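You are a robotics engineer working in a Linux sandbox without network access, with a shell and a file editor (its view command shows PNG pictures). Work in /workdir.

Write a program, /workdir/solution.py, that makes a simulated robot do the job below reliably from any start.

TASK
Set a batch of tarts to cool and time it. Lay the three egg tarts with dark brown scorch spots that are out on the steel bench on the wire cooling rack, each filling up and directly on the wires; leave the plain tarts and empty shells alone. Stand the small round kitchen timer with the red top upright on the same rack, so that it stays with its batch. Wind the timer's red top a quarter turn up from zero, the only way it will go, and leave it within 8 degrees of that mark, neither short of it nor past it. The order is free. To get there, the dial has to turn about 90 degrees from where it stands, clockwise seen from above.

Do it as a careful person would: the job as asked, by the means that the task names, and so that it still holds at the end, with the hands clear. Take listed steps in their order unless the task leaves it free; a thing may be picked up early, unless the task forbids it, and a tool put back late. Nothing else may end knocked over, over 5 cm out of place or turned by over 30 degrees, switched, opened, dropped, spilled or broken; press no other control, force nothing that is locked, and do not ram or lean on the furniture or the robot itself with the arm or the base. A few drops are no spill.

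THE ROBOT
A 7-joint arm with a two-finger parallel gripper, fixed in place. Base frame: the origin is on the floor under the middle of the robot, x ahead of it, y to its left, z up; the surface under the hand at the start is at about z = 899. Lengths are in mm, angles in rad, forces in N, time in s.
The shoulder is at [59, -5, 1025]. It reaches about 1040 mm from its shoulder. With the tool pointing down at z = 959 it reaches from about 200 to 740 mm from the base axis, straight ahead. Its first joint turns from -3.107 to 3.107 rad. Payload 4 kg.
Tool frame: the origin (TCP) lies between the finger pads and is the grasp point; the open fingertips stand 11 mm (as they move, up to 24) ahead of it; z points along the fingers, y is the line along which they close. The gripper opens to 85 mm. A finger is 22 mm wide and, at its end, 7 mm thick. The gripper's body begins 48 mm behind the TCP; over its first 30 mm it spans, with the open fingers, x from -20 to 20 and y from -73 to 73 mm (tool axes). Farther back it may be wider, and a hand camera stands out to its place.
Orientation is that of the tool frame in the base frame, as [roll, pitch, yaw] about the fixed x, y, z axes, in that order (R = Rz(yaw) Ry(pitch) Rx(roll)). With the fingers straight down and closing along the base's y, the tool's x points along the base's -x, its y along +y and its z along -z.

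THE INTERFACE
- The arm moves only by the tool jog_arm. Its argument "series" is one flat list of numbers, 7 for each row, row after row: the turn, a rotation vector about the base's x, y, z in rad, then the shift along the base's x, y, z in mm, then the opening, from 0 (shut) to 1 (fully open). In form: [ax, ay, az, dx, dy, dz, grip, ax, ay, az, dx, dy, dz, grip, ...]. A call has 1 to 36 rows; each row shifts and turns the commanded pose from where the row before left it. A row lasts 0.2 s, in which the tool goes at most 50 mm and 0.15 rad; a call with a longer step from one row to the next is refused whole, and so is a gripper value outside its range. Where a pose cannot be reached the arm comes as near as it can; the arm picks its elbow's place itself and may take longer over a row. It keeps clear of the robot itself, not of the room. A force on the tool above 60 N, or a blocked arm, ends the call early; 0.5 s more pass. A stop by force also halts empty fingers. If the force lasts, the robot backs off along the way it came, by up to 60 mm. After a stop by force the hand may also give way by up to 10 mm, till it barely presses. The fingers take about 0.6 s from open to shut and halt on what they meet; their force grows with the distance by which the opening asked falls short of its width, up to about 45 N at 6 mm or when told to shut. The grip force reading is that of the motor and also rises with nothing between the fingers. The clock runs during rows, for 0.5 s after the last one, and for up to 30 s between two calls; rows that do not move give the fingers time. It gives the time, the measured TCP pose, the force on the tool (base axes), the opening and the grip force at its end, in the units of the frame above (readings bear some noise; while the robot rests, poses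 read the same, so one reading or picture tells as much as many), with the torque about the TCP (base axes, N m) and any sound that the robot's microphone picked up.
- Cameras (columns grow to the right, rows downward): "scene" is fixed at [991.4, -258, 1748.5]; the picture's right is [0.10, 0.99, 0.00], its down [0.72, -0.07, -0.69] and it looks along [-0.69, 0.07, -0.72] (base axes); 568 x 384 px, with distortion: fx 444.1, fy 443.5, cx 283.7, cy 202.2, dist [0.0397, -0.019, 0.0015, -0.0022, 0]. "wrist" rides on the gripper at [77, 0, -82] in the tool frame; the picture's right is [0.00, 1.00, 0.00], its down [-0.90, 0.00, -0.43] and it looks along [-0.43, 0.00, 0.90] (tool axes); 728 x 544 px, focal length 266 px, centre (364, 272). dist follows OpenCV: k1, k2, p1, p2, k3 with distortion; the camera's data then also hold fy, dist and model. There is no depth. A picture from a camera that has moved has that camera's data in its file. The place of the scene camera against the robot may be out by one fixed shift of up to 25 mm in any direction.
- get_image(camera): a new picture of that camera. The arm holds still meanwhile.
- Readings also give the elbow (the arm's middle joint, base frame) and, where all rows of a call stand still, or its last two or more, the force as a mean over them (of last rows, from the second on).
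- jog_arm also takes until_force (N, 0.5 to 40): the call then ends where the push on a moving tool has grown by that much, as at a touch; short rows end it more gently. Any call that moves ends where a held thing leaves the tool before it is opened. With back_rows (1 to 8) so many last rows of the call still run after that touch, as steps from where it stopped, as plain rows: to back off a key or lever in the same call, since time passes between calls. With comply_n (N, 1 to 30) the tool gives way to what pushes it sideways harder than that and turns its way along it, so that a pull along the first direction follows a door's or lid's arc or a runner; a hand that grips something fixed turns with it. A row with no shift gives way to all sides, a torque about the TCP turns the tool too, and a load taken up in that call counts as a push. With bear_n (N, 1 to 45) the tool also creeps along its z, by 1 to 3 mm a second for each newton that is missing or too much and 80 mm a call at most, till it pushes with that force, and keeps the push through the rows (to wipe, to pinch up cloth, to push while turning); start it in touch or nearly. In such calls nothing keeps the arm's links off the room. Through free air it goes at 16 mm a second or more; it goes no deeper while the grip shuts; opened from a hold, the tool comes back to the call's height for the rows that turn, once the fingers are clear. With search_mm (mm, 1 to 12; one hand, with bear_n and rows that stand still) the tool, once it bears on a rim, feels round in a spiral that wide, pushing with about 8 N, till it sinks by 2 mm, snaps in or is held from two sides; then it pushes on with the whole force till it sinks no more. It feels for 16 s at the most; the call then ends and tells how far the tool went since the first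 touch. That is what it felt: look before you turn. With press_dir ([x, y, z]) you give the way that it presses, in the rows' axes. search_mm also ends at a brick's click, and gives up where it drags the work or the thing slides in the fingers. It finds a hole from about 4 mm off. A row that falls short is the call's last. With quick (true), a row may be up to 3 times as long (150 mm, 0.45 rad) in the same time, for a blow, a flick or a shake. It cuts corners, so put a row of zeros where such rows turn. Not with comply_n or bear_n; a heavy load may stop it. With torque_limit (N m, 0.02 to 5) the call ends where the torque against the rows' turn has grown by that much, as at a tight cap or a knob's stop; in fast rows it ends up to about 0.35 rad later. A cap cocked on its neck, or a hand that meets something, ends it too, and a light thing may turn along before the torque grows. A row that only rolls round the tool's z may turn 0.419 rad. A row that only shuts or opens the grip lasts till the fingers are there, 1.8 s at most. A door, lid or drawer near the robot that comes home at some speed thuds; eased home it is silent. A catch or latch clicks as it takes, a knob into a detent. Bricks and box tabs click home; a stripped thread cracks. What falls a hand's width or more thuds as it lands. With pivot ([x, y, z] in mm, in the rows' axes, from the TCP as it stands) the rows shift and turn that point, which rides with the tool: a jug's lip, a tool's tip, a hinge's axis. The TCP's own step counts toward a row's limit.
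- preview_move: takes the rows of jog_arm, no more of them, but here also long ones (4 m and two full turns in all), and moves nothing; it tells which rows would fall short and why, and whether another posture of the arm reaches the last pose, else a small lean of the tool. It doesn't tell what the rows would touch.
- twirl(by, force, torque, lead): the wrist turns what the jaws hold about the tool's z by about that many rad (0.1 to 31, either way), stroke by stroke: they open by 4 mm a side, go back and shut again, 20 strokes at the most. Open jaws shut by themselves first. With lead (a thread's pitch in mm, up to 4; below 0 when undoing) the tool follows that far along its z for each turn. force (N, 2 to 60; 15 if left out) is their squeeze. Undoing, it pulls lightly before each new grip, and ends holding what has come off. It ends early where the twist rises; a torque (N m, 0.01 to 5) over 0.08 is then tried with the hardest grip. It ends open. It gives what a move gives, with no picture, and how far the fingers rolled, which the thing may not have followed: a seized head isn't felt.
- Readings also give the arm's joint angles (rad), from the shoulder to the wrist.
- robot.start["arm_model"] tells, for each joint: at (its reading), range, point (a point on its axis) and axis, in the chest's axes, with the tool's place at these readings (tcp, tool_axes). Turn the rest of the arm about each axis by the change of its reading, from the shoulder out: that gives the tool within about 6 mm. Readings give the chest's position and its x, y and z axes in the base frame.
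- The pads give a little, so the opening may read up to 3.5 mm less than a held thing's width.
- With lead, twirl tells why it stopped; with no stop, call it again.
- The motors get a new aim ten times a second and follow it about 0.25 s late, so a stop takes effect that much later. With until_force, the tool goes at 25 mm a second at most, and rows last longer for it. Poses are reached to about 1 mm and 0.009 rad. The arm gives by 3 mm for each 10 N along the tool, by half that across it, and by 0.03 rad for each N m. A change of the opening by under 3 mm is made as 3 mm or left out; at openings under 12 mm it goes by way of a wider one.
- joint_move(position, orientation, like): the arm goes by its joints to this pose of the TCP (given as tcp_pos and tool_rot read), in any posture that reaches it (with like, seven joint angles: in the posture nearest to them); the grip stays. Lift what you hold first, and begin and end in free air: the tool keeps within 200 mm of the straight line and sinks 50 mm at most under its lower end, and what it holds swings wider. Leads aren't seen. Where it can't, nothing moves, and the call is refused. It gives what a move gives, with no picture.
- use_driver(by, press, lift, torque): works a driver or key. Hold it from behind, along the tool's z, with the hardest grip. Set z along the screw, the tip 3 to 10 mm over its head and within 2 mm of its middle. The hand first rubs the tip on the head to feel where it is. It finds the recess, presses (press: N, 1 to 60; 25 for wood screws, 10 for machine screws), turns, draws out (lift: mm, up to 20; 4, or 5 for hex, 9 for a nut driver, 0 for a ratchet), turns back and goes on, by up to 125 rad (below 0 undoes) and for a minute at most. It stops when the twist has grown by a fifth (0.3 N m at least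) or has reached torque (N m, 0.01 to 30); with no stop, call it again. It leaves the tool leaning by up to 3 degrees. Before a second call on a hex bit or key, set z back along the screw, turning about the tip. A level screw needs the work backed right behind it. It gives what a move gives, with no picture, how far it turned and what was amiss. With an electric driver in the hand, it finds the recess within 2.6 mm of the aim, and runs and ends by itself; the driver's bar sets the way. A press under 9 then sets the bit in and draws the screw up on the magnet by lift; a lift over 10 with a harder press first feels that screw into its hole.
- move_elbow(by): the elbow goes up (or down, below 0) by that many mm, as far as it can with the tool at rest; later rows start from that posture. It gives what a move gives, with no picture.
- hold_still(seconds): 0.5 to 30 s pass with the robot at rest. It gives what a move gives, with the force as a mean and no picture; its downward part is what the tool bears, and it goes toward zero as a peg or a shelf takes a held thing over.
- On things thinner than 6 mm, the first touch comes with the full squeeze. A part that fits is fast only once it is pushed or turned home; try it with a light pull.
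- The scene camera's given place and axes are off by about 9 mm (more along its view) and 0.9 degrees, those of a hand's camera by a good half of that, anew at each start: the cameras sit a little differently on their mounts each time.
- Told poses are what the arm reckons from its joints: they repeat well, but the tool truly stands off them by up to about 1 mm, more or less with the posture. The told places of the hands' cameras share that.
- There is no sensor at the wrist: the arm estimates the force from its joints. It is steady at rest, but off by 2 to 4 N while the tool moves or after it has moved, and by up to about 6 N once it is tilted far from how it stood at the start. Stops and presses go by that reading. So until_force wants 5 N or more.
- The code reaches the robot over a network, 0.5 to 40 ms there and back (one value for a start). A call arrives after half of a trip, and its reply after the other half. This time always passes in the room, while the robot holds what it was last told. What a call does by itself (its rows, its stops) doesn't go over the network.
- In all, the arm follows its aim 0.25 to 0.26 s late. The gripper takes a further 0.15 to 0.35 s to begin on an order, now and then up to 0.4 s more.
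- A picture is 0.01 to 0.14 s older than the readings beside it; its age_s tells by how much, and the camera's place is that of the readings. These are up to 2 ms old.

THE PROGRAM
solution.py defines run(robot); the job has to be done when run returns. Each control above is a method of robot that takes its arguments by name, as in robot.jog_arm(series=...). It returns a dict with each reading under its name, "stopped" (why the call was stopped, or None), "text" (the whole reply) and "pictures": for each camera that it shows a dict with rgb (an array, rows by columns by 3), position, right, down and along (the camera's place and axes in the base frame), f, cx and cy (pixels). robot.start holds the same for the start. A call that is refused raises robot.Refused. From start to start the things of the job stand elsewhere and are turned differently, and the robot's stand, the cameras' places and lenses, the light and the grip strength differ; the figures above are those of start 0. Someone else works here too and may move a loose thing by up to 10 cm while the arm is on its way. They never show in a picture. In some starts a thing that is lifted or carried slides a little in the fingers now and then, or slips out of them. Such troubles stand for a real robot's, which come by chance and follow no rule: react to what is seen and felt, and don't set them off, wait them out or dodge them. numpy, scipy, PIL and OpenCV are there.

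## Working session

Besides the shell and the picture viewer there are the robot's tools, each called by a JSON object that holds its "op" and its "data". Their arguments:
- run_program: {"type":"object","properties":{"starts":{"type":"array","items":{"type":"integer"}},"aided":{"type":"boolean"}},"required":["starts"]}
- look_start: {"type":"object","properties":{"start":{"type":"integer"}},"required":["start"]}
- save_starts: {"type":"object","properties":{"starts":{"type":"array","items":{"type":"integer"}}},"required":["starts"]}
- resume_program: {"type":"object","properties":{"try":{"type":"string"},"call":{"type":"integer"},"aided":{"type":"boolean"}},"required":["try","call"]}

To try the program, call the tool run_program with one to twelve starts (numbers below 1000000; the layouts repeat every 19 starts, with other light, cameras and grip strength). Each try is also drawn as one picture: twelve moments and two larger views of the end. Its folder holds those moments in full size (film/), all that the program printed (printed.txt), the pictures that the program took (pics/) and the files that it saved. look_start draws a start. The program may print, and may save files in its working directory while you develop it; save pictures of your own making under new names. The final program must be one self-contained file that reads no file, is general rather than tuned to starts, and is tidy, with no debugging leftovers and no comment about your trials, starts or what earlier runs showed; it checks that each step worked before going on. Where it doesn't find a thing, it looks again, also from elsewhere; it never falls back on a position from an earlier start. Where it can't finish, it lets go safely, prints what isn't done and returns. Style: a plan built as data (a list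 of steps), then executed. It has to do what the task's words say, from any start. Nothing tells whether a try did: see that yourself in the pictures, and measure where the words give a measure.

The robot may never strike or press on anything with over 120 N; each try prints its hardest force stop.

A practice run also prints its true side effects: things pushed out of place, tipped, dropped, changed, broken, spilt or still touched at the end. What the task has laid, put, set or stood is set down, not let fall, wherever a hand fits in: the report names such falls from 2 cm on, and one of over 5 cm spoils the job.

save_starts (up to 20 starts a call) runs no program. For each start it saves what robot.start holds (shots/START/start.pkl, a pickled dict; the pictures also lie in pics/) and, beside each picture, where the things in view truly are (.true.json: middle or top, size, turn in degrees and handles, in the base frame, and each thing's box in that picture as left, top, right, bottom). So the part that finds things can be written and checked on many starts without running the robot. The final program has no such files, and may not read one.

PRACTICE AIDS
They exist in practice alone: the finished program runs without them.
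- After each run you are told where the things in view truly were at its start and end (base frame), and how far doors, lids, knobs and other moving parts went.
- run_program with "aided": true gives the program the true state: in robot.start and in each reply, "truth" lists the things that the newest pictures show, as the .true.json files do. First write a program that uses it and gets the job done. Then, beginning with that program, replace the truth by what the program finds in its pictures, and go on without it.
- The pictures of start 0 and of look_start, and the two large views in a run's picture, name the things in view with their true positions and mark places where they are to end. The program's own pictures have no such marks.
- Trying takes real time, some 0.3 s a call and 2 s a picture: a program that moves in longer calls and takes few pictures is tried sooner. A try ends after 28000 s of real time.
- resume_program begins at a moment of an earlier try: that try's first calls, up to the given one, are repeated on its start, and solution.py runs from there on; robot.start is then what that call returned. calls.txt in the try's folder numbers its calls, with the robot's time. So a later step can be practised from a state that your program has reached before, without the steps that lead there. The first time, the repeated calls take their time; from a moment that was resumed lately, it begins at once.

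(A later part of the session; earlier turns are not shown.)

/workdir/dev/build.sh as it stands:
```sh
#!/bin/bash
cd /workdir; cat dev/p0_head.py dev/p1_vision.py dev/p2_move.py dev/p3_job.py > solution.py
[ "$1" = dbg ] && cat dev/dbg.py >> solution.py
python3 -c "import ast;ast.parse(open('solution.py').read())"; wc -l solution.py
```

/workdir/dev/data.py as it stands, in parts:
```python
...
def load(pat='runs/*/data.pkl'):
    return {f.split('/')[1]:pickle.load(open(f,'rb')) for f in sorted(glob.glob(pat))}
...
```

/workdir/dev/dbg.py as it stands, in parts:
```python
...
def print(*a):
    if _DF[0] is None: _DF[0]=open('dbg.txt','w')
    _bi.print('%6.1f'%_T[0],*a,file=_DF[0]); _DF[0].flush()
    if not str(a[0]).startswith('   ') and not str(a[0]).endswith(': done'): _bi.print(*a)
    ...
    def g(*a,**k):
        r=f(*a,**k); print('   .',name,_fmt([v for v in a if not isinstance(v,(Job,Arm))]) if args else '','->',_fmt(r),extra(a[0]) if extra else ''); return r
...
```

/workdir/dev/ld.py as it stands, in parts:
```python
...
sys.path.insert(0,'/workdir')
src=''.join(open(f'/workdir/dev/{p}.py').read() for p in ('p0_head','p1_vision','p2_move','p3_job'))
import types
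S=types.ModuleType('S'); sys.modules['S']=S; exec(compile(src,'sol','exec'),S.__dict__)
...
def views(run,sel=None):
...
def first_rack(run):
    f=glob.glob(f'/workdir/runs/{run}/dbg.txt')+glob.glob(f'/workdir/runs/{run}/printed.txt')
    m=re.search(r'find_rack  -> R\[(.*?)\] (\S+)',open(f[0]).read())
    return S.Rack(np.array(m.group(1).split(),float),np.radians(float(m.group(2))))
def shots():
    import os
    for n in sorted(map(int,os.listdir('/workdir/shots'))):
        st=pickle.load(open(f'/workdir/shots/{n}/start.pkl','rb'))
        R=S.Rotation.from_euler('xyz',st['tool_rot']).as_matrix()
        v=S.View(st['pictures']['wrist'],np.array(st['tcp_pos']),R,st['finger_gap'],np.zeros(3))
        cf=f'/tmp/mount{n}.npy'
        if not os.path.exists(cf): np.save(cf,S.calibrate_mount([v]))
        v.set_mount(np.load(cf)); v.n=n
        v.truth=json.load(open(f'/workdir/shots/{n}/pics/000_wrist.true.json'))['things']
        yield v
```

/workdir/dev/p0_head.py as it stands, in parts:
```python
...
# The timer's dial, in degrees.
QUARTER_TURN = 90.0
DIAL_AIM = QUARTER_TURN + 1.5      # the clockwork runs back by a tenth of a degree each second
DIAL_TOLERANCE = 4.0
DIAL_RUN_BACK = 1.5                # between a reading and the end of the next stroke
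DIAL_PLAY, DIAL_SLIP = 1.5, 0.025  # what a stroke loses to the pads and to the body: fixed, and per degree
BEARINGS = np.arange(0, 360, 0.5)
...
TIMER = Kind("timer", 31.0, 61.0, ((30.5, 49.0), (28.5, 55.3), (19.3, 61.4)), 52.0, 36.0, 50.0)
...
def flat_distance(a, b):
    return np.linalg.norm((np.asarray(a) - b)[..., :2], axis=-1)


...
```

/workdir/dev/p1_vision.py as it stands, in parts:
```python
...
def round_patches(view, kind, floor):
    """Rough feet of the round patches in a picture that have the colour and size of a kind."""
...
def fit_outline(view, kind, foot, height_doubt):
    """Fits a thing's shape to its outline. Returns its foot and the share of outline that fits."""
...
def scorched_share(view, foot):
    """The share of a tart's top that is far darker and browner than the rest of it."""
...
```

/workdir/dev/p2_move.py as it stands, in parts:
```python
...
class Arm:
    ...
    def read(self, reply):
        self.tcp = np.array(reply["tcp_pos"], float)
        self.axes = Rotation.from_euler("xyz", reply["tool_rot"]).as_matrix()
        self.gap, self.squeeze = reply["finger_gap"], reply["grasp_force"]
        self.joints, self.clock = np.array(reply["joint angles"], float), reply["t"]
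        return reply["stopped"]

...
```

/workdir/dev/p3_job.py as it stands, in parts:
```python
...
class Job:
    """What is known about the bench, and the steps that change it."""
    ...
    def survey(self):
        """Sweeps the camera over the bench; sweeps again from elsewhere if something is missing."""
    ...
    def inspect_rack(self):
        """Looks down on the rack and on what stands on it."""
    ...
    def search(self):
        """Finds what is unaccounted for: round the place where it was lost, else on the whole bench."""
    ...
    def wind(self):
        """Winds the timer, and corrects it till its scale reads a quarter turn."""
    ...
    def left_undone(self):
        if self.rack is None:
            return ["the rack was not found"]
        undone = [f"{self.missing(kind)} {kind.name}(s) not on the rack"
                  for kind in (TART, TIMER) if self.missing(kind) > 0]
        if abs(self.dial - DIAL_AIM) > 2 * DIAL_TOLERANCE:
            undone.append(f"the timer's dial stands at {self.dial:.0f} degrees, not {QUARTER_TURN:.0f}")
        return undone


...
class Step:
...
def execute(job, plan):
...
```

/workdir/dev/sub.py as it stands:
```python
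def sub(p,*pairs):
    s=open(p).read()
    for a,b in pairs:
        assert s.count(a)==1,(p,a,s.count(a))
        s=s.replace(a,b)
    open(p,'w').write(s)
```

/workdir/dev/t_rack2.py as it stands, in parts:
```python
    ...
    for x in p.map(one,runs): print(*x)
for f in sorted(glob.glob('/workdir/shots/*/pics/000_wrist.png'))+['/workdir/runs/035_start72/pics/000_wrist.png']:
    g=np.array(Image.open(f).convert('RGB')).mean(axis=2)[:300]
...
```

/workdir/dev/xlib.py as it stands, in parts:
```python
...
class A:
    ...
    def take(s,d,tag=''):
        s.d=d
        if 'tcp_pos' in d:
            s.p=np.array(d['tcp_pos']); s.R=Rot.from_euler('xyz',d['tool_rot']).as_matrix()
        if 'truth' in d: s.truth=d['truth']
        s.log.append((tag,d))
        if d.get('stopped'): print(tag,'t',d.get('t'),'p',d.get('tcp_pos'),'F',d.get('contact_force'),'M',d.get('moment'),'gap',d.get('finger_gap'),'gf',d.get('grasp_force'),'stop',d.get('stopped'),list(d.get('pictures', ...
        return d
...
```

{"op": "run_program", "data": {"starts": [3106,3107,3108,3109,3110,3111,3112,3113,3114,3115,3116,3117]}}

```text
start 3106: the program ran to its end; ended at 209 s after 127 calls; force stops 0; side effects: none; picture: runs/039_start3106/film.png
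truly, at the start (base frame, mm): portuguese egg tart middle [10.0, -538.0, 908.0], turned -116.0 degrees; cooling rack top [280.0, -281.0, 911.0], turned -129.0 degrees; portuguese egg tart middle [67.0, -633.0, 908.0], turned 61.0 degrees; portuguese egg tart middle [545.0, 59.0, 908.0], turned 31.0 degrees; kitchen timer middle [566.0, -137.0, 910.0], turned -121.0 degrees; dial middle [566.0, -137.0, 941.0], turned to 0.0 degrees (shut 0.0, open 355.0); cooling rack middle [280.0, -281.0, 902.0], turned -129.0 degrees; pastry brush middle [454.0, -392.0, 900.0], turned -129.0 degrees; fork-crimped curry puff middle [662.0, -253.0, 926.0], turned -129.0 degrees; floured pastry board middle [661.0, -253.0, 904.0], turned -129.0 degrees; egg wash bowl middle [570.0, -431.0, 916.0], turned -129.0 degrees; mini oven temperature dial middle [797.0, -83.0, 1086.0], turned to 0.0 degrees (shut 0.0, open 270.0); mini oven timer dial middle [797.0, -83.0, 987.0], turned to 0.0 degrees (shut 0.0, open 270.0); kitchen scale tare button middle [383.0, -575.0, 912.0], slid to -0.0 (shut 0.0, open 2.0)
truly, at the end (base frame, mm): portuguese egg tart middle [248.0, -409.0, 926.0], turned -144.0 degrees; cooling rack top [280.0, -281.0, 911.0], turned -129.0 degrees; portuguese egg tart middle [163.0, -364.0, 926.0], turned 26.0 degrees; portuguese egg tart middle [396.0, -222.0, 926.0], turned 64.0 degrees; kitchen timer middle [319.0, -315.0, 928.0], turned -179.0 degrees; dial middle [319.0, -315.0, 959.0], turned to 91.9 degrees (shut 0.0, open 355.0); cooling rack middle [280.0, -281.0, 902.0], turned -129.0 degrees; pastry brush middle [454.0, -392.0, 900.0], turned -129.0 degrees; kitchen scale tare button middle [383.0, -575.0, 912.0], slid to -0.0 (shut 0.0, open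 2.0); egg wash bowl middle [570.0, -431.0, 916.0], turned -129.0 degrees
truly, parts that move: dial turns from 0 (shut) to 355 (open) degrees: 0 at the start, 0 to 93.7 on the way, 91.9 at the end; mini oven temperature dial turns from 0 (shut) to 270 (open) degrees: 0 at the start, 0 to 0 on the way, 0 at the end; mini oven timer dial turns from 0 (shut) to 270 (open) degrees: 0 at the start, 0 to 0 on the way, 0 at the end; kitchen scale tare button slides from 0 (shut) to 2 (open) mm: -0 at the start, -0 to -0 on the way, -0 at the end
Done; the dial reads 92 degrees.
J |q3| 2.22 |q5| 0.56 q6 -0.08..1.91 |q7| 2.25 q4 2.24

start 3107: the program ran to its end; ended at 207 s after 123 calls; force stops 0; side effects: none; picture: runs/039_start3107/film.png
truly, at the start (base frame, mm): portuguese egg tart middle [284.0, -314.0, 921.0], turned -160.0 degrees; cooling rack top [376.0, -49.0, 924.0], turned -99.0 degrees; portuguese egg tart middle [360.0, -497.0, 921.0], turned -36.0 degrees; portuguese egg tart middle [573.0, 207.0, 921.0], turned -143.0 degrees; kitchen timer middle [522.0, 356.0, 923.0], turned 163.0 degrees; dial middle [522.0, 356.0, 953.0], turned to 0.0 degrees (shut 0.0, open 355.0); cooling rack middle [376.0, -49.0, 915.0], turned -99.0 degrees; pastry brush middle [648.0, -24.0, 913.0], turned -97.0 degrees
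truly, at the end (base frame, mm): portuguese egg tart middle [412.0, -173.0, 939.0], turned -173.0 degrees; cooling rack top [377.0, -49.0, 924.0], turned -99.0 degrees; portuguese egg tart middle [314.0, -176.0, 939.0], turned -65.0 degrees; portuguese egg tart middle [448.0, 57.0, 939.0], turned -174.0 degrees; kitchen timer middle [427.0, -58.0, 941.0], turned 131.0 degrees; dial middle [427.0, -58.0, 971.0], turned to 93.7 degrees (shut 0.0, open 355.0); cooling rack middle [377.0, -49.0, 915.0], turned -99.0 degrees; pastry brush middle [648.0, -24.0, 913.0], turned -97.0 degrees; kitchen scale tare button middle [684.0, -218.0, 925.0], slid to -0.0 (shut 0.0, open 2.0)
truly, parts that move: dial turns from 0 (shut) to 355 (open) degrees: 0 at the start, 0 to 94.9 on the way, 93.7 at the end; mini oven timer dial turns from 0 (shut) to 270 (open) degrees: 0 at the start, 0 to 0 on the way, 0 at the end; kitchen scale tare button slides from 0 (shut) to 2 (open) mm: -0 at the start, -0 to -0 on the way, -0 at the end; stationery drawer slides from 0 (shut) to 350 (open) mm: 0 at the start, 0 to 0 on the way, 0 at the end; mini oven door turns from 0 (shut) to 88 (open) degrees: -0 at the start, -0 to -0 on the way, -0 at the end
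Done; the dial reads 94 degrees.
J |q3| 2.34 |q5| 1.55 q6 0.52..1.91 |q7| 2.34 q4 2.30

start 3108: the program ran to its end; ended at 188 s after 120 calls; force stops 0; side effects: none; picture: runs/039_start3108/film.png
truly, at the start (base frame, mm): portuguese egg tart middle [102.0, -593.0, 906.0], turned 122.0 degrees; cooling rack top [343.0, -355.0, 909.0], turned 50.0 degrees; portuguese egg tart middle [39.0, -681.0, 906.0], turned -165.0 degrees; portuguese egg tart middle [642.0, -148.0, 906.0], turned 21.0 degrees; kitchen timer middle [762.0, -47.0, 908.0], turned 136.0 degrees; dial middle [762.0, -47.0, 938.0], turned to 0.0 degrees (shut 0.0, open 355.0)
truly, at the end (base frame, mm): portuguese egg tart middle [314.0, -476.0, 924.0], turned 106.0 degrees; cooling rack top [344.0, -355.0, 909.0], turned 50.0 degrees; portuguese egg tart middle [230.0, -430.0, 924.0], turned 171.0 degrees; portuguese egg tart middle [463.0, -293.0, 924.0], turned 30.0 degrees; kitchen timer middle [387.0, -385.0, 926.0], turned 129.0 degrees; dial middle [387.0, -385.0, 956.0], turned to 90.7 degrees (shut 0.0, open 355.0); cooling rack middle [344.0, -355.0, 900.0], turned 50.0 degrees; pastry brush middle [498.0, -526.0, 898.0], turned -136.0 degrees; egg wash bowl middle [609.0, -579.0, 914.0], turned -136.0 degrees
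truly, parts that move: dial turns from 0 (shut) to 355 (open) degrees: 0 at the start, 0 to 92.1 on the way, 90.7 at the end; mini oven temperature dial turns from 0 (shut) to 270 (open) degrees: 0 at the start, 0 to 0 on the way, 0 at the end; mini oven timer dial turns from 0 (shut) to 270 (open) degrees: 0 at the start, 0 to 0 on the way, 0 at the end; stationery drawer slides from 0 (shut) to 350 (open) mm: 0 at the start, 0 to 0 on the way, 0 at the end; mini oven door turns from 0 (shut) to 88 (open) degrees: -0 at the start, -0 to -0 on the way, -0 at the end; kitchen scale tare button slides from 0 (shut) to 2 (open) mm: -0 at the start, -0 to -0 on the way, -0 at the end
Done; the dial reads 90 degrees.
J |q3| 1.00 |q5| 0.63 q6 0.45..1.91 |q7| 2.25 q4 1.94

start 3109: the program ran to its end; ended at 204 s after 121 calls; force stops 0; side effects: none; picture: runs/039_start3109/film.png
truly, at the start (base frame, mm): portuguese egg tart middle [539.0, -364.0, 915.0], turned 34.0 degrees; cooling rack top [491.0, -23.0, 918.0], turned -88.0 degrees; portuguese egg tart middle [497.0, -529.0, 915.0], turned -165.0 degrees; portuguese egg tart middle [369.0, 468.0, 915.0], turned 163.0 degrees; kitchen timer middle [540.0, 535.0, 917.0], turned 135.0 degrees; dial middle [540.0, 535.0, 947.0], turned to 0.0 degrees (shut 0.0, open 355.0); cooling rack middle [491.0, -23.0, 909.0], turned -88.0 degrees; tongs middle [681.0, -333.0, 915.0], turned -88.0 degrees; stationery drawer middle [535.0, -200.0, 757.0], slid to 0.0 (shut 0.0, open 350.0); kitchen scale tare button middle [761.0, -180.0, 919.0], slid to -0.0 (shut 0.0, open 2.0); pastry brush middle [696.0, 6.0, 907.0], turned -88.0 degrees
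truly, at the end (base frame, mm): portuguese egg tart middle [552.0, -139.0, 933.0], turned 18.0 degrees; cooling rack top [492.0, -23.0, 918.0], turned -88.0 degrees; portuguese egg tart middle [545.0, 97.0, 933.0], turned -141.0 degrees; portuguese egg tart middle [447.0, 38.0, 933.0], turned 166.0 degrees; kitchen timer middle [549.0, -21.0, 935.0], turned 128.0 degrees; dial middle [549.0, -21.0, 965.0], turned to 90.0 degrees (shut 0.0, open 355.0); cooling rack middle [492.0, -23.0, 909.0], turned -88.0 degrees; pastry brush middle [696.0, 6.0, 907.0], turned -88.0 degrees; kitchen scale tare button middle [761.0, -180.0, 919.0], slid to -0.0 (shut 0.0, open 2.0); egg wash bowl middle [809.0, 52.0, 923.0], turned -88.0 degrees
truly, parts that move: dial turns from 0 (shut) to 355 (open) degrees: 0 at the start, 0 to 91.1 on the way, 90 at the end; stationery drawer slides from 0 (shut) to 350 (open) mm: 0 at the start, 0 to 0 on the way, 0 at the end; kitchen scale tare button slides from 0 (shut) to 2 (open) mm: -0 at the start, -0 to -0 on the way, -0 at the end; mini oven temperature dial turns from 0 (shut) to 270 (open) degrees: 0 at the start, 0 to 0 on the way, 0 at the end; four-tart box lid turns from 0 (shut) to 115 (open) degrees: 87.7 at the start, 87.7 to 87.7 on the way, 87.7 at the end; pastry tool drawer slides from 0 (shut) to 350 (open) mm: 0 at the start, 0 to 0 on the way, 0 at the end; mini oven timer dial turns from 0 (shut) to 270 (open) degrees: 0 at the start, 0 to 0 on the way, 0 at the end; mini oven door turns from 0 (shut) to 88 (open) degrees: -0 at the start, -0 to -0 on the way, -0 at the end
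Done; the dial reads 90 degrees.
J |q3| 0.99 |q5| 0.53 q6 0.47..1.91 |q7| 2.29 q4 1.97

start 3110: the program ran to its end; ended at 196 s after 123 calls; force stops 0; side effects: none; picture: runs/039_start3110/film.png
truly, at the start (base frame, mm): portuguese egg tart middle [413.0, -343.0, 908.0], turned 110.0 degrees; cooling rack top [519.0, -74.0, 910.0], turned 90.0 degrees; portuguese egg tart middle [445.0, -577.0, 908.0], turned 66.0 degrees; portuguese egg tart middle [523.0, 294.0, 908.0], turned 1.0 degrees; kitchen timer middle [607.0, 247.0, 909.0], turned 1.0 degrees; dial middle [607.0, 247.0, 940.0], turned to 0.0 degrees (shut 0.0, open 355.0); cooling rack middle [519.0, -74.0, 901.0], turned 90.0 degrees; tongs middle [684.0, -426.0, 907.0], turned -93.0 degrees; stationery drawer middle [550.0, -268.0, 750.0], slid to 0.0 (shut 0.0, open 350.0)
truly, at the end (base frame, mm): portuguese egg tart middle [572.0, -195.0, 926.0], turned 92.0 degrees; cooling rack top [519.0, -74.0, 910.0], turned 90.0 degrees; portuguese egg tart middle [472.0, -139.0, 926.0], turned 64.0 degrees; portuguese egg tart middle [573.0, 43.0, 926.0], turned 16.0 degrees; kitchen timer middle [569.0, -75.0, 927.0], turned -5.0 degrees; dial middle [569.0, -75.0, 958.0], turned to 94.7 degrees (shut 0.0, open 355.0); cooling rack middle [519.0, -74.0, 901.0], turned 90.0 degrees; pastry brush middle [727.0, -90.0, 899.0], turned -93.0 degrees; egg wash bowl middle [844.0, -53.0, 915.0], turned -93.0 degrees; kitchen scale tare button middle [776.0, -280.0, 911.0], slid to -0.0 (shut 0.0, open 2.0)
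truly, parts that move: dial turns from 0 (shut) to 355 (open) degrees: 0 at the start, 0 to 95.8 on the way, 94.7 at the end; stationery drawer slides from 0 (shut) to 350 (open) mm: 0 at the start, 0 to 0 on the way, 0 at the end; mini oven temperature dial turns from 0 (shut) to 270 (open) degrees: 0 at the start, 0 to 0 on the way, 0 at the end; kitchen scale tare button slides from 0 (shut) to 2 (open) mm: -0 at the start, -0 to -0 on the way, -0 at the end; mini oven timer dial turns from 0 (shut) to 270 (open) degrees: 0 at the start, 0 to 0 on the way, 0 at the end; mini oven door turns from 0 (shut) to 88 (open) degrees: -0 at the start, -0 to -0 on the way, -0 at the end
Done; the dial reads 96 degrees.
J |q3| 0.80 |q5| 0.46 q6 0.64..1.91 |q7| 2.17 q4 1.99

start 3111: the program ran to its end; ended at 187 s after 122 calls; force stops 0; side effects: none; picture: runs/039_start3111/film.png
truly, at the start (base frame, mm): portuguese egg tart middle [404.0, -349.0, 918.0], turned -92.0 degrees; cooling rack top [405.0, -57.0, 920.0], turned -94.0 degrees; portuguese egg tart middle [355.0, -509.0, 918.0], turned 170.0 degrees; portuguese egg tart middle [351.0, 284.0, 918.0], turned 19.0 degrees; kitchen timer middle [531.0, 235.0, 920.0], turned -3.0 degrees; dial middle [531.0, 235.0, 950.0], turned to 0.0 degrees (shut 0.0, open 355.0); cooling rack middle [405.0, -57.0, 911.0], turned -94.0 degrees; pastry brush middle [611.0, -48.0, 909.0], turned -94.0 degrees; egg wash bowl middle [728.0, -14.0, 925.0], turned -94.0 degrees; fork-crimped curry puff middle [702.0, 185.0, 935.0], turned -94.0 degrees
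truly, at the end (base frame, mm): portuguese egg tart middle [452.0, -178.0, 936.0], turned -110.0 degrees; cooling rack top [405.0, -57.0, 920.0], turned -94.0 degrees; portuguese egg tart middle [356.0, -116.0, 936.0], turned 153.0 degrees; portuguese egg tart middle [410.0, 17.0, 936.0], turned 35.0 degrees; kitchen timer middle [460.0, -59.0, 938.0], turned -39.0 degrees; dial middle [460.0, -59.0, 968.0], turned to 91.0 degrees (shut 0.0, open 355.0); cooling rack middle [405.0, -57.0, 911.0], turned -94.0 degrees; pastry brush middle [611.0, -48.0, 909.0], turned -94.0 degrees; kitchen scale tare button middle [657.0, -240.0, 921.0], slid to -0.0 (shut 0.0, open 2.0); egg wash bowl middle [728.0, -14.0, 925.0], turned -94.0 degrees
truly, parts that move: dial turns from 0 (shut) to 355 (open) degrees: 0 at the start, 0 to 92.3 on the way, 91 at the end; mini oven temperature dial turns from 0 (shut) to 270 (open) degrees: 0 at the start, 0 to 0 on the way, 0 at the end; mini oven timer dial turns from 0 (shut) to 270 (open) degrees: 0 at the start, 0 to 0 on the way, 0 at the end; kitchen scale tare button slides from 0 (shut) to 2 (open) mm: -0 at the start, -0 to -0 on the way, -0 at the end; stationery drawer slides from 0 (shut) to 350 (open) mm: 0 at the start, 0 to 0 on the way, 0 at the end
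Done; the dial reads 90 degrees.
J |q3| 0.79 |q5| 1.09 q6 0.55..1.92 |q7| 2.26 q4 2.28

start 3112: the program ran to its end; ended at 201 s after 133 calls; force stops 0; side effects: none; picture: runs/039_start3112/film.png
truly, at the start (base frame, mm): portuguese egg tart middle [39.0, -636.0, 915.0], turned 155.0 degrees; cooling rack top [324.0, -361.0, 918.0], turned -134.0 degrees; portuguese egg tart middle [205.0, -614.0, 915.0], turned -170.0 degrees; portuguese egg tart middle [484.0, -40.0, 915.0], turned 140.0 degrees; kitchen timer middle [699.0, -165.0, 917.0], turned 66.0 degrees; dial middle [699.0, -165.0, 947.0], turned to 0.0 degrees (shut 0.0, open 355.0); cooling rack middle [324.0, -361.0, 909.0], turned -134.0 degrees; tongs middle [233.0, -713.0, 914.0], turned -134.0 degrees; stationery drawer middle [220.0, -522.0, 757.0], slid to 0.0 (shut 0.0, open 350.0); kitchen scale tare button middle [398.0, -664.0, 919.0], slid to -0.0 (shut 0.0, open 2.0); pastry brush middle [487.0, -488.0, 906.0], turned -134.0 degrees
truly, at the end (base frame, mm): portuguese egg tart middle [202.0, -432.0, 933.0], turned 124.0 degrees; cooling rack top [324.0, -362.0, 917.0], turned -134.0 degrees; portuguese egg tart middle [282.0, -487.0, 933.0], turned 169.0 degrees; portuguese egg tart middle [446.0, -314.0, 933.0], turned 152.0 degrees; kitchen timer middle [365.0, -400.0, 935.0], turned 35.0 degrees; dial middle [365.0, -400.0, 965.0], turned to 90.0 degrees (shut 0.0, open 355.0); cooling rack middle [324.0, -362.0, 908.0], turned -134.0 degrees; pastry brush middle [487.0, -488.0, 906.0], turned -134.0 degrees; kitchen scale tare button middle [398.0, -664.0, 919.0], slid to -0.0 (shut 0.0, open 2.0); egg wash bowl middle [599.0, -538.0,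 923.0], turned -134.0 degrees
truly, parts that move: dial turns from 0 (shut) to 355 (open) degrees: 0 at the start, 0 to 90.9 on the way, 90 at the end; stationery drawer slides from 0 (shut) to 350 (open) mm: 0 at the start, 0 to 0 on the way, 0 at the end; kitchen scale tare button slides from 0 (shut) to 2 (open) mm: -0 at the start, -0 to -0 on the way, -0 at the end; mini oven timer dial turns from 0 (shut) to 270 (open) degrees: 0 at the start, 0 to 0 on the way, 0 at the end; mini oven door turns from 0 (shut) to 88 (open) degrees: -0 at the start, -0 to -0 on the way, -0 at the end
Done; the dial reads 90 degrees.
J |q3| 1.18 |q5| 1.01 q6 -0.19..1.92 |q7| 2.27 q4 2.28

start 3113: the program ran to its end; ended at 194 s after 122 calls; force stops 0; side effects: none; picture: runs/039_start3113/film.png
truly, at the start (base frame, mm): portuguese egg tart middle [29.0, -681.0, 912.0], turned 82.0 degrees; cooling rack top [279.0, -316.0, 915.0], turned -113.0 degrees; portuguese egg tart middle [75.0, -568.0, 912.0], turned 172.0 degrees; portuguese egg tart middle [478.0, 22.0, 912.0], turned 165.0 degrees; kitchen timer middle [712.0, -88.0, 914.0], turned 42.0 degrees; dial middle [712.0, -88.0, 945.0], turned to 0.0 degrees (shut 0.0, open 355.0); pastry tool drawer middle [560.0, -69.0, 755.0], slid to 0.0 (shut 0.0, open 350.0); mini oven temperature dial middle [806.0, -80.0, 1090.0], turned to 0.0 degrees (shut 0.0, open 270.0); cooling rack middle [279.0, -316.0, 906.0], turned -113.0 degrees; fork-crimped curry puff middle [732.0, -298.0, 930.0], turned -128.0 degrees
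truly, at the end (base frame, mm): portuguese egg tart middle [212.0, -362.0, 930.0], turned 53.0 degrees; cooling rack top [279.0, -316.0, 915.0], turned -113.0 degrees; portuguese egg tart middle [282.0, -451.0, 930.0], turned 147.0 degrees; portuguese egg tart middle [376.0, -233.0, 930.0], turned 166.0 degrees; kitchen timer middle [327.0, -342.0, 932.0], turned -7.0 degrees; dial middle [327.0, -342.0, 963.0], turned to 88.8 degrees (shut 0.0, open 355.0); cooling rack middle [279.0, -316.0, 906.0], turned -113.0 degrees; pastry brush middle [524.0, -439.0, 904.0], turned -128.0 degrees; kitchen scale tare button middle [454.0, -623.0, 916.0], slid to -0.0 (shut 0.0, open 2.0)
truly, parts that move: dial turns from 0 (shut) to 355 (open) degrees: 0 at the start, 0 to 89.9 on the way, 88.8 at the end; pastry tool drawer slides from 0 (shut) to 350 (open) mm: 0 at the start, 0 to 0 on the way, 0 at the end; mini oven temperature dial turns from 0 (shut) to 270 (open) degrees: 0 at the start, 0 to 0 on the way, 0 at the end; mini oven timer dial turns from 0 (shut) to 270 (open) degrees: 0 at the start, 0 to 0 on the way, 0 at the end; kitchen scale tare button slides from 0 (shut) to 2 (open) mm: -0 at the start, -0 to -0 on the way, -0 at the end; stationery drawer slides from 0 (shut) to 350 (open) mm: 0 at the start, 0 to 0 on the way, 0 at the end; mini oven door turns from 0 (shut) to 88 (open) degrees: -0 at the start, -0 to -0 on the way, -0 at the end
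Done; the dial reads 89 degrees.
J |q3| 1.69 |q5| 1.50 q6 0.44..1.92 |q7| 2.26 q4 2.36

start 3114: the program ran to its end; ended at 197 s after 121 calls; force stops 0; side effects: none; picture: runs/039_start3114/film.png
truly, at the start (base frame, mm): portuguese egg tart middle [387.0, -410.0, 911.0], turned 177.0 degrees; cooling rack top [525.0, -78.0, 914.0], turned -96.0 degrees; portuguese egg tart middle [407.0, -568.0, 911.0], turned -36.0 degrees; portuguese egg tart middle [453.0, 258.0, 911.0], turned 86.0 degrees; kitchen timer middle [453.0, 364.0, 913.0], turned 176.0 degrees; dial middle [453.0, 364.0, 943.0], turned to 0.0 degrees (shut 0.0, open 355.0); cooling rack middle [525.0, -78.0, 905.0], turned -96.0 degrees
truly, at the end (base frame, mm): portuguese egg tart middle [567.0, -201.0, 929.0], turned 162.0 degrees; cooling rack top [525.0, -78.0, 914.0], turned -96.0 degrees; portuguese egg tart middle [472.0, -135.0, 929.0], turned -49.0 degrees; portuguese egg tart middle [590.0, 35.0, 929.0], turned 141.0 degrees; kitchen timer middle [576.0, -83.0, 931.0], turned 173.0 degrees; dial middle [576.0, -83.0, 961.0], turned to 93.3 degrees (shut 0.0, open 355.0); cooling rack middle [525.0, -78.0, 905.0], turned -96.0 degrees; pastry brush middle [731.0, -76.0, 903.0], turned -96.0 degrees; kitchen scale tare button middle [772.0, -268.0, 915.0], slid to -0.0 (shut 0.0, open 2.0)
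truly, parts that move: dial turns from 0 (shut) to 355 (open) degrees: 0 at the start, 0 to 94.8 on the way, 93.3 at the end; mini oven timer dial turns from 0 (shut) to 270 (open) degrees: 0 at the start, 0 to 0 on the way, 0 at the end; pastry tool drawer slides from 0 (shut) to 350 (open) mm: 0 at the start, 0 to 0 on the way, 0 at the end; kitchen scale tare button slides from 0 (shut) to 2 (open) mm: -0 at the start, -0 to -0 on the way, -0 at the end
Done; the dial reads 93 degrees.
J |q3| 0.82 |q5| 0.62 q6 0.67..1.92 |q7| 2.17 q4 2.00

start 3115: the program ran to its end; ended at 222 s after 134 calls; force stops 0; side effects: none; picture: runs/039_start3115/film.png
truly, at the start (base frame, mm): portuguese egg tart middle [33.0, -655.0, 910.0], turned -131.0 degrees; cooling rack top [341.0, -352.0, 913.0], turned 46.0 degrees; portuguese egg tart middle [198.0, -673.0, 910.0], turned 118.0 degrees; portuguese egg tart middle [645.0, -53.0, 910.0], turned 46.0 degrees; kitchen timer middle [703.0, -289.0, 912.0], turned -172.0 degrees; dial middle [703.0, -289.0, 942.0], turned to 0.0 degrees (shut 0.0, open 355.0); cooling rack middle [341.0, -352.0, 904.0], turned 46.0 degrees; pastry brush middle [521.0, -560.0, 902.0], turned -139.0 degrees
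truly, at the end (base frame, mm): portuguese egg tart middle [461.0, -302.0, 928.0], turned -149.0 degrees; cooling rack top [341.0, -352.0, 913.0], turned 46.0 degrees; portuguese egg tart middle [300.0, -474.0, 928.0], turned 120.0 degrees; portuguese egg tart middle [405.0, -224.0, 928.0], turned 62.0 degrees; kitchen timer middle [382.0, -390.0, 930.0], turned 160.0 degrees; dial middle [382.0, -390.0, 960.0], turned to 89.0 degrees (shut 0.0, open 355.0); cooling rack middle [341.0, -352.0, 904.0], turned 46.0 degrees; pastry brush middle [521.0, -560.0, 902.0], turned -139.0 degrees
truly, parts that move: dial turns from 0 (shut) to 355 (open) degrees: 0 at the start, 0 to 91 on the way, 89 at the end; stationery drawer slides from 0 (shut) to 350 (open) mm: 0 at the start, 0 to 0 on the way, 0 at the end; kitchen scale tare button slides from 0 (shut) to 2 (open) mm: -0 at the start, -0 to -0 on the way, -0 at the end; mini oven timer dial turns from 0 (shut) to 270 (open) degrees: 0 at the start, 0 to 0 on the way, 0 at the end; mini oven door turns from 0 (shut) to 88 (open) degrees: -0 at the start, -0 to -0 on the way, -0 at the end
Done; the dial reads 90 degrees.
J |q3| 1.28 |q5| 1.89 q6 -0.28..1.92 |q7| 2.28 q4 2.29

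start 3116: the program ran to its end; ended at 201 s after 122 calls; force stops 0; side effects: none; picture: runs/039_start3116/film.png
truly, at the start (base frame, mm): portuguese egg tart middle [16.0, -590.0, 914.0], turned -137.0 degrees; cooling rack top [338.0, -349.0, 917.0], turned -131.0 degrees; portuguese egg tart middle [194.0, -639.0, 914.0], turned -14.0 degrees; portuguese egg tart middle [650.0, 78.0, 914.0], turned -155.0 degrees; kitchen timer middle [615.0, -98.0, 916.0], turned -155.0 degrees; dial middle [615.0, -98.0, 946.0], turned to 0.0 degrees (shut 0.0, open 355.0); cooling rack middle [338.0, -349.0, 908.0], turned -131.0 degrees; pastry tool drawer middle [613.0, -144.0, 756.0], slid to 0.0 (shut 0.0, open 350.0); mini oven temperature dial middle [858.0, -167.0, 1091.0], turned to 0.0 degrees (shut 0.0, open 270.0); fork-crimped curry puff middle [721.0, -335.0, 931.0], turned -131.0 degrees; mini oven timer dial middle [858.0, -167.0, 992.0], turned to 0.0 degrees (shut 0.0, open 270.0)
truly, at the end (base frame, mm): portuguese egg tart middle [454.0, -295.0, 932.0], turned -133.0 degrees; cooling rack top [338.0, -349.0, 917.0], turned -131.0 degrees; portuguese egg tart middle [298.0, -473.0, 932.0], turned -35.0 degrees; portuguese egg tart middle [341.0, -270.0, 932.0], turned -158.0 degrees; kitchen timer middle [376.0, -384.0, 934.0], turned -170.0 degrees; dial middle [376.0, -384.0, 964.0], turned to 88.5 degrees (shut 0.0, open 355.0); cooling rack middle [338.0, -349.0, 908.0], turned -131.0 degrees; pastry brush middle [507.0, -466.0, 906.0], turned -131.0 degrees; kitchen scale tare button middle [429.0, -646.0, 918.0], slid to -0.0 (shut 0.0, open 2.0); egg wash bowl middle [622.0, -509.0, 922.0], turned -131.0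 degrees
truly, parts that move: dial turns from 0 (shut) to 355 (open) degrees: 0 at the start, 0 to 90.3 on the way, 88.5 at the end; pastry tool drawer slides from 0 (shut) to 350 (open) mm: 0 at the start, 0 to 0 on the way, 0 at the end; mini oven temperature dial turns from 0 (shut) to 270 (open) degrees: 0 at the start, 0 to 0 on the way, 0 at the end; mini oven timer dial turns from 0 (shut) to 270 (open) degrees: 0 at the start, 0 to 0 on the way, 0 at the end; kitchen scale tare button slides from 0 (shut) to 2 (open) mm: -0 at the start, -0 to -0 on the way, -0 at the end; stationery drawer slides from 0 (shut) to 350 (open) mm: 0 at the start, 0 to 0 on the way, 0 at the end
Done; the dial reads 89 degrees.
J |q3| 1.09 |q5| 0.96 q6 0.63..1.92 |q7| 2.24 q4 1.90

start 3117: the program ran to its end; ended at 197 s after 122 calls; force stops 0; side effects: none; picture: runs/039_start3117/film.png
truly, at the start (base frame, mm): portuguese egg tart middle [412.0, -519.0, 911.0], turned 147.0 degrees; cooling rack top [454.0, 79.0, 914.0], turned 104.0 degrees; portuguese egg tart middle [400.0, -314.0, 911.0], turned -21.0 degrees; portuguese egg tart middle [409.0, 458.0, 911.0], turned 147.0 degrees; kitchen timer middle [582.0, 523.0, 913.0], turned 2.0 degrees; dial middle [582.0, 523.0, 944.0], turned to 0.0 degrees (shut 0.0, open 355.0); cooling rack middle [454.0, 79.0, 905.0], turned 104.0 degrees
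truly, at the end (base frame, mm): portuguese egg tart middle [424.0, 5.0, 929.0], turned 147.0 degrees; cooling rack top [454.0, 79.0, 914.0], turned 104.0 degrees; portuguese egg tart middle [534.0, -23.0, 929.0], turned -26.0 degrees; portuguese egg tart middle [477.0, 206.0, 929.0], turned 173.0 degrees; kitchen timer middle [503.0, 90.0, 931.0], turned -33.0 degrees; dial middle [503.0, 90.0, 962.0], turned to 94.0 degrees (shut 0.0, open 355.0); cooling rack middle [454.0, 79.0, 905.0], turned 104.0 degrees; pastry brush middle [663.0, 18.0, 903.0], turned -89.0 degrees; fork-crimped curry puff middle [734.0, 259.0, 928.0], turned -89.0 degrees; egg wash bowl middle [777.0, 63.0, 919.0], turned -89.0 degrees; floured pastry board middle [734.0, 257.0, 907.0], turned -89.0 degrees; mini oven temperature dial middle [688.0, 443.0, 1088.0], turned to 0.0 degrees (shut 0.0, open 270.0)
truly, parts that move: dial turns from 0 (shut) to 355 (open) degrees: 0 at the start, 0 to 95.4 on the way, 94 at the end; mini oven temperature dial turns from 0 (shut) to 270 (open) degrees: 0 at the start, 0 to 0 on the way, 0 at the end; mini oven timer dial turns from 0 (shut) to 270 (open) degrees: 0 at the start, 0 to 0 on the way, 0 at the end; kitchen scale tare button slides from 0 (shut) to 2 (open) mm: -0 at the start, -0 to -0 on the way, -0 at the end; pastry tool drawer slides from 0 (shut) to 350 (open) mm: 0 at the start, 0 to 0 on the way, 0 at the end; mini oven door turns from 0 (shut) to 88 (open) degrees: -0 at the start, -0 to -0 on the way, -0 at the end
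Done; the dial reads 94 degrees.
J |q3| 0.77 |q5| 1.00 q6 0.57..1.92 |q7| 2.24 q4 2.18
```

```bash
cd /workdir && cat > dev/t_near.py <<'E'
import sys,glob,os,re,collections; sys.path.insert(0,'/workdir/dev')
from ld import *
runs=[os.path.basename(r) for r in sorted(glob.glob('/workdir/runs/03[24579]_start*')) if '035_start72' not in r]
el=[];stops=collections.Counter();gaps=[];m=[];q=[];F=[]
for run in runs:
    C=pickle.load(open(f'runs/{run}/calls.pkl','rb'))
    el.append((min(c['elbow'][2] for c in C),run))
    F.append((round(max(np.linalg.norm(c['contact_force']) for c in C if c['finger_gap']>80),1),run))
    T=open(f'runs/{run}/dbg.txt').read()
    for c in C:
        if c['stopped']: stops[(re.sub(r'[\d.]+','#',c['stopped'])[:70],'open' if c['finger_gap']>80 else 'shut')]+=1
    gaps+=[(float(a),float(b),run) for a,b in re.findall(r'grip \(63.00\) -> None gap (\S+) sq (\S+)',T)]
    m+=[(float(b),run) for a,b in re.findall(r'dial_turn  -> \((\S+), (\S+)\)',T)]
    q+=[(float(a),run) for a in re.findall(r' q(\d\.\d\d)',T)]
print(len(runs),'elbow',sorted(el)[:3]); print('F',sorted(F)[-4:])
for k,v in stops.most_common(): print(v,k)
print('sq',sorted(gaps,key=lambda g:g[1])[:4],sorted(gaps,key=lambda g:g[1])[-4:]); print('gap',sorted(gaps)[:3],sorted(gaps)[-3:])
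print('match',sorted(m)[:4]); print('q',sorted(q)[:12])
E
python3 dev/t_near.py; cat dev/t_cand.py
```

```text
51 elbow [(1262.9, '034_start63'), (1264.0, '035_start3103'), (1271.0, '035_start3104')]
F [(np.float64(5.2), '039_start3117'), (np.float64(5.7), '032_start51'), (np.float64(5.7), '032_start54'), (np.float64(5.9), '032_start56')]
45 ('stopped in row #: the force on the tool changed by as much as was aske', 'shut')
35 ('stopped in row #: the held thing left the tool; the commanded pose is ', 'shut')
sq [(64.5, 1.1, '034_start64'), (64.1, 1.1, '037_start1025'), (64.3, 1.5, '034_start61'), (64.3, 1.5, '034_start66')] [(63.6, 4.2, '034_start59'), (61.6, 4.4, '039_start3115'), (61.9, 4.8, '039_start3116'), (62.4, 24.3, '032_start54')]
gap [(61.2, 3.4, '034_start66'), (61.6, 4.4, '039_start3115'), (61.9, 4.0, '035_start75')] [(65.2, 3.1, '034_start58'), (65.2, 3.4, '039_start3114'), (65.2, 3.6, '034_start58')]
match [(0.79, '032_start54'), (0.81, '032_start52'), (0.81, '039_start3110'), (0.82, '037_start1017')]
q [(0.0, '032_start46'), (0.0, '032_start53'), (0.0, '034_start62'), (0.0, '034_start63'), (0.0, '035_start3105'), (0.55, '037_start1053'), (0.55, '039_start3110'), (0.57, '037_start1053'), (0.57, '039_start3111'), (0.57, '039_start3116'), (0.58, '035_start65'), (0.6, '032_start51')]
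from ld import *
import cv2,itertools
rows=[];ims=[]
def add(v,truth,floor):
    for k,nm in ((S.TART,'portuguese egg tart'),(S.TIMER,'kitchen timer')):
        for p in S.round_patches(v,k,floor+9):
            f,q=S.fit_outline(v,k,p,15.)
            d=np.linalg.norm(f+[0,0,k.face]-v.origin)
            if q<0.6 or abs(f[2]-floor)>18+0.03*d or S.flat_distance(f,S.SHOULDER)>920: continue
            true=any(S.flat_distance(f,t)<40 for n,t in truth if n==nm)
            sc=S.scorched_share(v,f); px=v.project(f+[0,0,k.face]); w=int(266*120/d)
            im=cv2.resize(cv2.getRectSubPix(v.rgb.astype(np.uint8),(w,w),tuple(map(float,px))),(130,130),interpolation=cv2.INTER_CUBIC)
            cv2.putText(im,'%s %.3f'%('T' if true else 'F',sc),(2,12),0,0.45,(0,0,255),1); cv2.putText(im,'q%.1f z%.0f d%.0f'%(q,f[2]-floor,d),(2,126),0,0.42,(0,0,255),1)
            rows.append((k is S.TART,true,sc,im))
for v in shots():
    fl=[t['foot_top_z'][0] for t in v.truth if t['name']=='kitchen timer'][0]
    add(v,[(t['name'],np.array(t['centre'])) for t in v.truth if 'centre' in t],fl)
for v in views('029_start46'):
    add(v,[('portuguese egg tart',np.array(p,float)) for p in ([152,-617,0],[20,-667,0],[651,-188,0])]+[('kitchen timer',np.array([544,6,0.]))],899)
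T=sorted([r for r in rows if r[0] and r[1]],key=lambda r:r[2]); F=sorted([r for r in rows if r[0] and not r[1]],key=lambda r:-r[2]); FT=[r for r in rows if not r[0] and not r[1]]
print(len(T),len(F),len(FT),len([r for r in rows if not r[0] and r[1]]))
L=[r[3] for r in T[:20]+F[:17]+FT[:3]]
while len(L)%10: L.append(0*L[0])
Image.fromarray(np.vstack([np.hstack(L[i:i+10]) for i in range(0,len(L),10)])).save('/tmp/m1.png')
```

```bash
cd /workdir && cat > dev/t_near2.py <<'E'
import sys,glob,os,re,collections; sys.path.insert(0,'/workdir/dev')
from ld import *
from multiprocessing import Pool
runs=[os.path.basename(r) for r in sorted(glob.glob('/workdir/runs/03[24579]_start*')) if '035_start72' not in r]
G=[]
for run in runs+['021_start48','021_start50']:
    try: C=pickle.load(open(f'runs/{run}/calls.pkl','rb'))
    except: continue
    g=[(c['finger_gap'],c['grasp_force']) for c in C if c['stopped'] and 'left' in c['stopped']]
    if g: G.append(f"{run[9:]}:"+' '.join('%.0f/%.0f'%x for x in g))
print('; '.join(G))
def one(run):
    T=open(f'runs/{run}/dbg.txt').read(); line=re.search(r'survey \(\) -> None (.*)',T).group(1)
    tarts=[np.array(x.split(),float) for x in re.findall(r'tart\[(.*?)\]',line)]
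    V=list(views(run,lambda i,l:i<6)); best=[0]*len(tarts); cnt=[0]*len(tarts); false=(0,)
    for v in V:
        for p in S.round_patches(v,S.TART,908):
            f,q=S.fit_outline(v,S.TART,p,15.); ray=f+[0,0,25]-v.origin; d=np.linalg.norm(ray)
            if q<0.6 or abs(f[2]-899)>18+0.03*d or S.flat_distance(f,S.SHOULDER)>920: continue
            sc=S.scorched_share(v,f); k=[i for i,t in enumerate(tarts) if S.flat_distance(t,f)<45]
            if k:
                if q>=0.78: best[k[0]]=max(best[k[0]],sc); cnt[k[0]]+=sc>=0.012
            else: false=max(false,(round(sc,3),round(q,2)))
    return round(min(best),3),min(cnt),len(tarts),false,run[9:]
with Pool(2) as p: R=p.map(one,runs)
print(sorted(R)[:8]); print(sorted(R,key=lambda r:r[3])[-5:]); print([r for r in R if r[2]!=3])
E
OMP_NUM_THREADS=1 python3 dev/t_near2.py
```

```text
46:64/4; 51:64/3; 52:64/2; 53:64/3 64/2; 54:72/0 63/15 64/1; 58:63/0; 59:46/0; 61:64/3; 64:70/15 64/1; 66:64/3 64/1; 3101:64/4; 3102:64/3; 3105:64/2 70/16; 65:64/3 64/2; 71:64/2; 75:64/2 64/4; 1025:64/1; 3107:64/2 70/14 64/4 64/4; 3110:64/2; 3111:64/7 64/4; 3115:64/8; 3116:64/1; 3117:63/2; 48:61/1 60/7; 50:58/1 58/2
[(0.023, 1, 3, (0,), '1012'), (0.027, 1, 3, (0.0, 1.0), '66'), (0.03, 1, 3, (0.0, 0.68), '3108'), (0.031, 1, 3, (0.0, 0.63), '69'), (0.031, 1, 3, (0.0, 1.0), '3117'), (0.032, 1, 3, (0.0, 1.0), '58'), (0.033, 1, 3, (0.0, 0.62), '72'), (0.033, 1, 3, (0.0, 0.65), '59')]
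[(0.031, 1, 3, (0.0, 1.0), '3117'), (0.039, 1, 3, (0.004, 0.62), '46'), (0.039, 1, 3, (0.007, 0.6), '56'), (0.036, 1, 3, (0.021, 0.63), '3109'), (0.039, 1, 3, (0.024, 0.62), '1025')]
[]
```

```bash
cd /workdir && python3 - <<'E'
import sys; sys.path.insert(0,'dev')
from sub import sub
sub('dev/p0_head.py',
("QUARTER_TURN = 90.0\n","QUARTER_TURN, ALLOWED_MISS = 90.0, 8.0\n"),
("DIAL_TOLERANCE = 4.0\n","DIAL_TOLERANCE = 4.5               # a reading farther off the aim is corrected\n"),
("DIAL_PLAY, DIAL_SLIP = 1.5, 0.025","DIAL_PLAY, DIAL_SLIP = 1.2, 0.025"))
sub('dev/p3_job.py',("if abs(self.dial - DIAL_AIM) > 2 * DIAL_TOLERANCE:","if abs(self.dial - QUARTER_TURN) > ALLOWED_MISS:"))
E
grep -c turn_dial runs/03[24579]_start*/dbg.txt | grep -v ':1$'
dev/build.sh dbg; cat >> solution.py <<'E'

def _run(robot):
    global DIAL_AIM
    job=Job(robot); job.survey(); execute(job,[Step('timer',job.fetch,(TIMER,))])
    for DIAL_AIM in (80.,91.5,101.,91.5):
        job.wind(); print('aim',DIAL_AIM,'read',job.dial)
    job.inspect_rack()
E
```

```text
runs/035_start72/dbg.txt:2
runs/035_start74/dbg.txt:2
runs/039_start3112/dbg.txt:2
runs/039_start3115/dbg.txt:2
1233 solution.py
```

{"op": "run_program", "data": {"starts": [13], "aided": true}}

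```text
start 13: the program ran to its end; ended at 209 s after 129 calls; force stops 0; side effects: none; picture: runs/040_start13/film.png
truly, at the start (base frame, mm): portuguese egg tart middle [413.0, -343.0, 908.0], turned 110.0 degrees; cooling rack top [519.0, -74.0, 910.0], turned 90.0 degrees; portuguese egg tart middle [445.0, -577.0, 908.0], turned 66.0 degrees; portuguese egg tart middle [523.0, 294.0, 908.0], turned 1.0 degrees; kitchen timer middle [607.0, 247.0, 909.0], turned 1.0 degrees; dial middle [607.0, 247.0, 940.0], turned to 0.0 degrees (shut 0.0, open 355.0); cooling rack middle [519.0, -74.0, 901.0], turned 90.0 degrees; pastry brush middle [727.0, -90.0, 899.0], turned -93.0 degrees
truly, at the end (base frame, mm): portuguese egg tart middle [413.0, -343.0, 908.0], turned 110.0 degrees; cooling rack top [519.0, -74.0, 910.0], turned 90.0 degrees; portuguese egg tart middle [445.0, -577.0, 908.0], turned 66.0 degrees; portuguese egg tart middle [523.0, 294.0, 908.0], turned 1.0 degrees; kitchen timer middle [575.0, -69.0, 927.0], turned -11.0 degrees; dial middle [575.0, -69.0, 958.0], turned to 88.9 degrees (shut 0.0, open 355.0); cooling rack middle [519.0, -74.0, 901.0], turned 90.0 degrees; pastry brush middle [727.0, -90.0, 899.0], turned -93.0 degrees; egg wash bowl middle [844.0, -53.0, 915.0], turned -93.0 degrees; kitchen scale tare button middle [776.0, -280.0, 911.0], slid to -0.0 (shut 0.0, open 2.0); fork-crimped curry puff middle [815.0, 145.0, 925.0], turned -93.0 degrees
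truly, parts that move: dial turns from 0 (shut) to 355 (open) degrees: 0 at the start, 0 to 101.3 on the way, 88.9 at the end; pastry tool drawer slides from 0 (shut) to 350 (open) mm: 0 at the start, 0 to 0 on the way, 0 at the end; mini oven door turns from 0 (shut) to 88 (open) degrees: -0 at the start, -0 to -0 on the way, -0 at the end; kitchen scale tare button slides from 0 (shut) to 2 (open) mm: -0 at the start, -0 to -0 on the way, -0 at the end
aim 80.0 read 79.5
aim 91.5 read 88.0
aim 101.0 read 100.5
aim 91.5 read 89.0
J |q3| 0.82 |q5| 0.47 q6 0.77..1.92 |q7| 2.22 q4 1.73
```

```bash
cd /workdir && for r in 035_start74 039_start3112 039_start3115; do grep "dial_turn\|read_side" runs/$r/dbg.txt | sed 's/.*-> //' | tr '\n' ' '; echo; done; dev/build.sh; cp solution.py dev/good_v4.py; python3 -m pyflakes solution.py 2>&1 | head; grep -n "open(\|pickle\|truth\|import " solution.py; grep -n "#" solution.py | grep -v -- "-----" | cut -c1-150
```

```text
(A, A, 84.50)  (0.00, 1.00)  (A, A, 77.00)  (86.50, 0.90)  (A, A, 74.50)  (91.00, 0.90)  
(A, A, 315.00)  (0.00, 1.00)  (A, A, 308.00)  (87.00, 0.87)  (A, A, 305.00)  (90.50, 0.85)  
(A, A, 80.50)  (0.00, 1.00)  (A, A, 73.00)  (87.00, 0.82)  (A, A, 70.50)  (90.00, 0.82)  
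1176 solution.py
python3.13: No module named pyflakes
6:import itertools
7:from dataclasses import dataclass
9:import cv2
10:import numpy as np
11:from scipy import ndimage, optimize
12:from scipy.spatial.transform import Rotation
16:# The robot.
19:TOOL_LENGTH = 310.0            # wrist centre to TCP
21:NOMINAL_BENCH = 899.0          # good to about 1 cm; the camera refines it
23:# Outline of an open finger pad as the hand camera sees it: (start, end, outward direction), tool frame.
33:# Levels of saturation: glare makes a thing pale, and only a strong colour stands out against wood.
36:# The rack.
40:# Places on the rack (along, across), mostly on its far half, which never overhangs the bench.
45:CARRY_LIFTS = (38.0, 60.0, 92.0)   # foot of a carried thing over the bench: the lowest that is clear
47:# The timer's dial, in degrees.
49:DIAL_AIM = QUARTER_TURN + 1.5      # the clockwork runs back by a tenth of a degree each second
50:DIAL_TOLERANCE = 4.5               # a reading farther off the aim is corrected
51:DIAL_RUN_BACK = 1.5                # between a reading and the end of the next stroke
52:DIAL_PLAY, DIAL_SLIP = 1.2, 0.025  # what a stroke loses to the pads and to the body: fixed, and per degree
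63:    rings: tuple               # (radius, height) of the circles that span its coloured part
64:    face: float                # height at which the coloured part is widest
65:    grasp: float               # height of the TCP when holding it
66:    opening: float             # opening that holds it; a tart is soft and gets only about 2 N
77:# A tart that lies on its side: the lean of its axis, and the height of its middle.
120:# Seeing
152:        fade = np.clip((255 - low) / 25, 0, 1)[..., None]      # burnt-out pixels have no cast
454:# Moving
614:# Keeping clear
637:# The job
644:    seen_from: float           # distance of the camera
655:        self.inward = None         # direction from the bench's front to its back
656:        self.open_depth = None     # up to this depth nothing tall stands on the bench
658:        self.held = None           # the kind of thing that the hand carries
659:        self.hang = 0.0            # height of the TCP over that thing's foot
660:        self.lost_at = None        # where a thing was last had, if it has not been seen standing since
789:        if find_rack(views, self.rack.centre, 360, self.rack) is not self.rack:    # glare may fool one picture
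944:        if kind is TIMER:      # tall enough to stand under a knob or handle, so it is drawn out first
1131:# The plan
```

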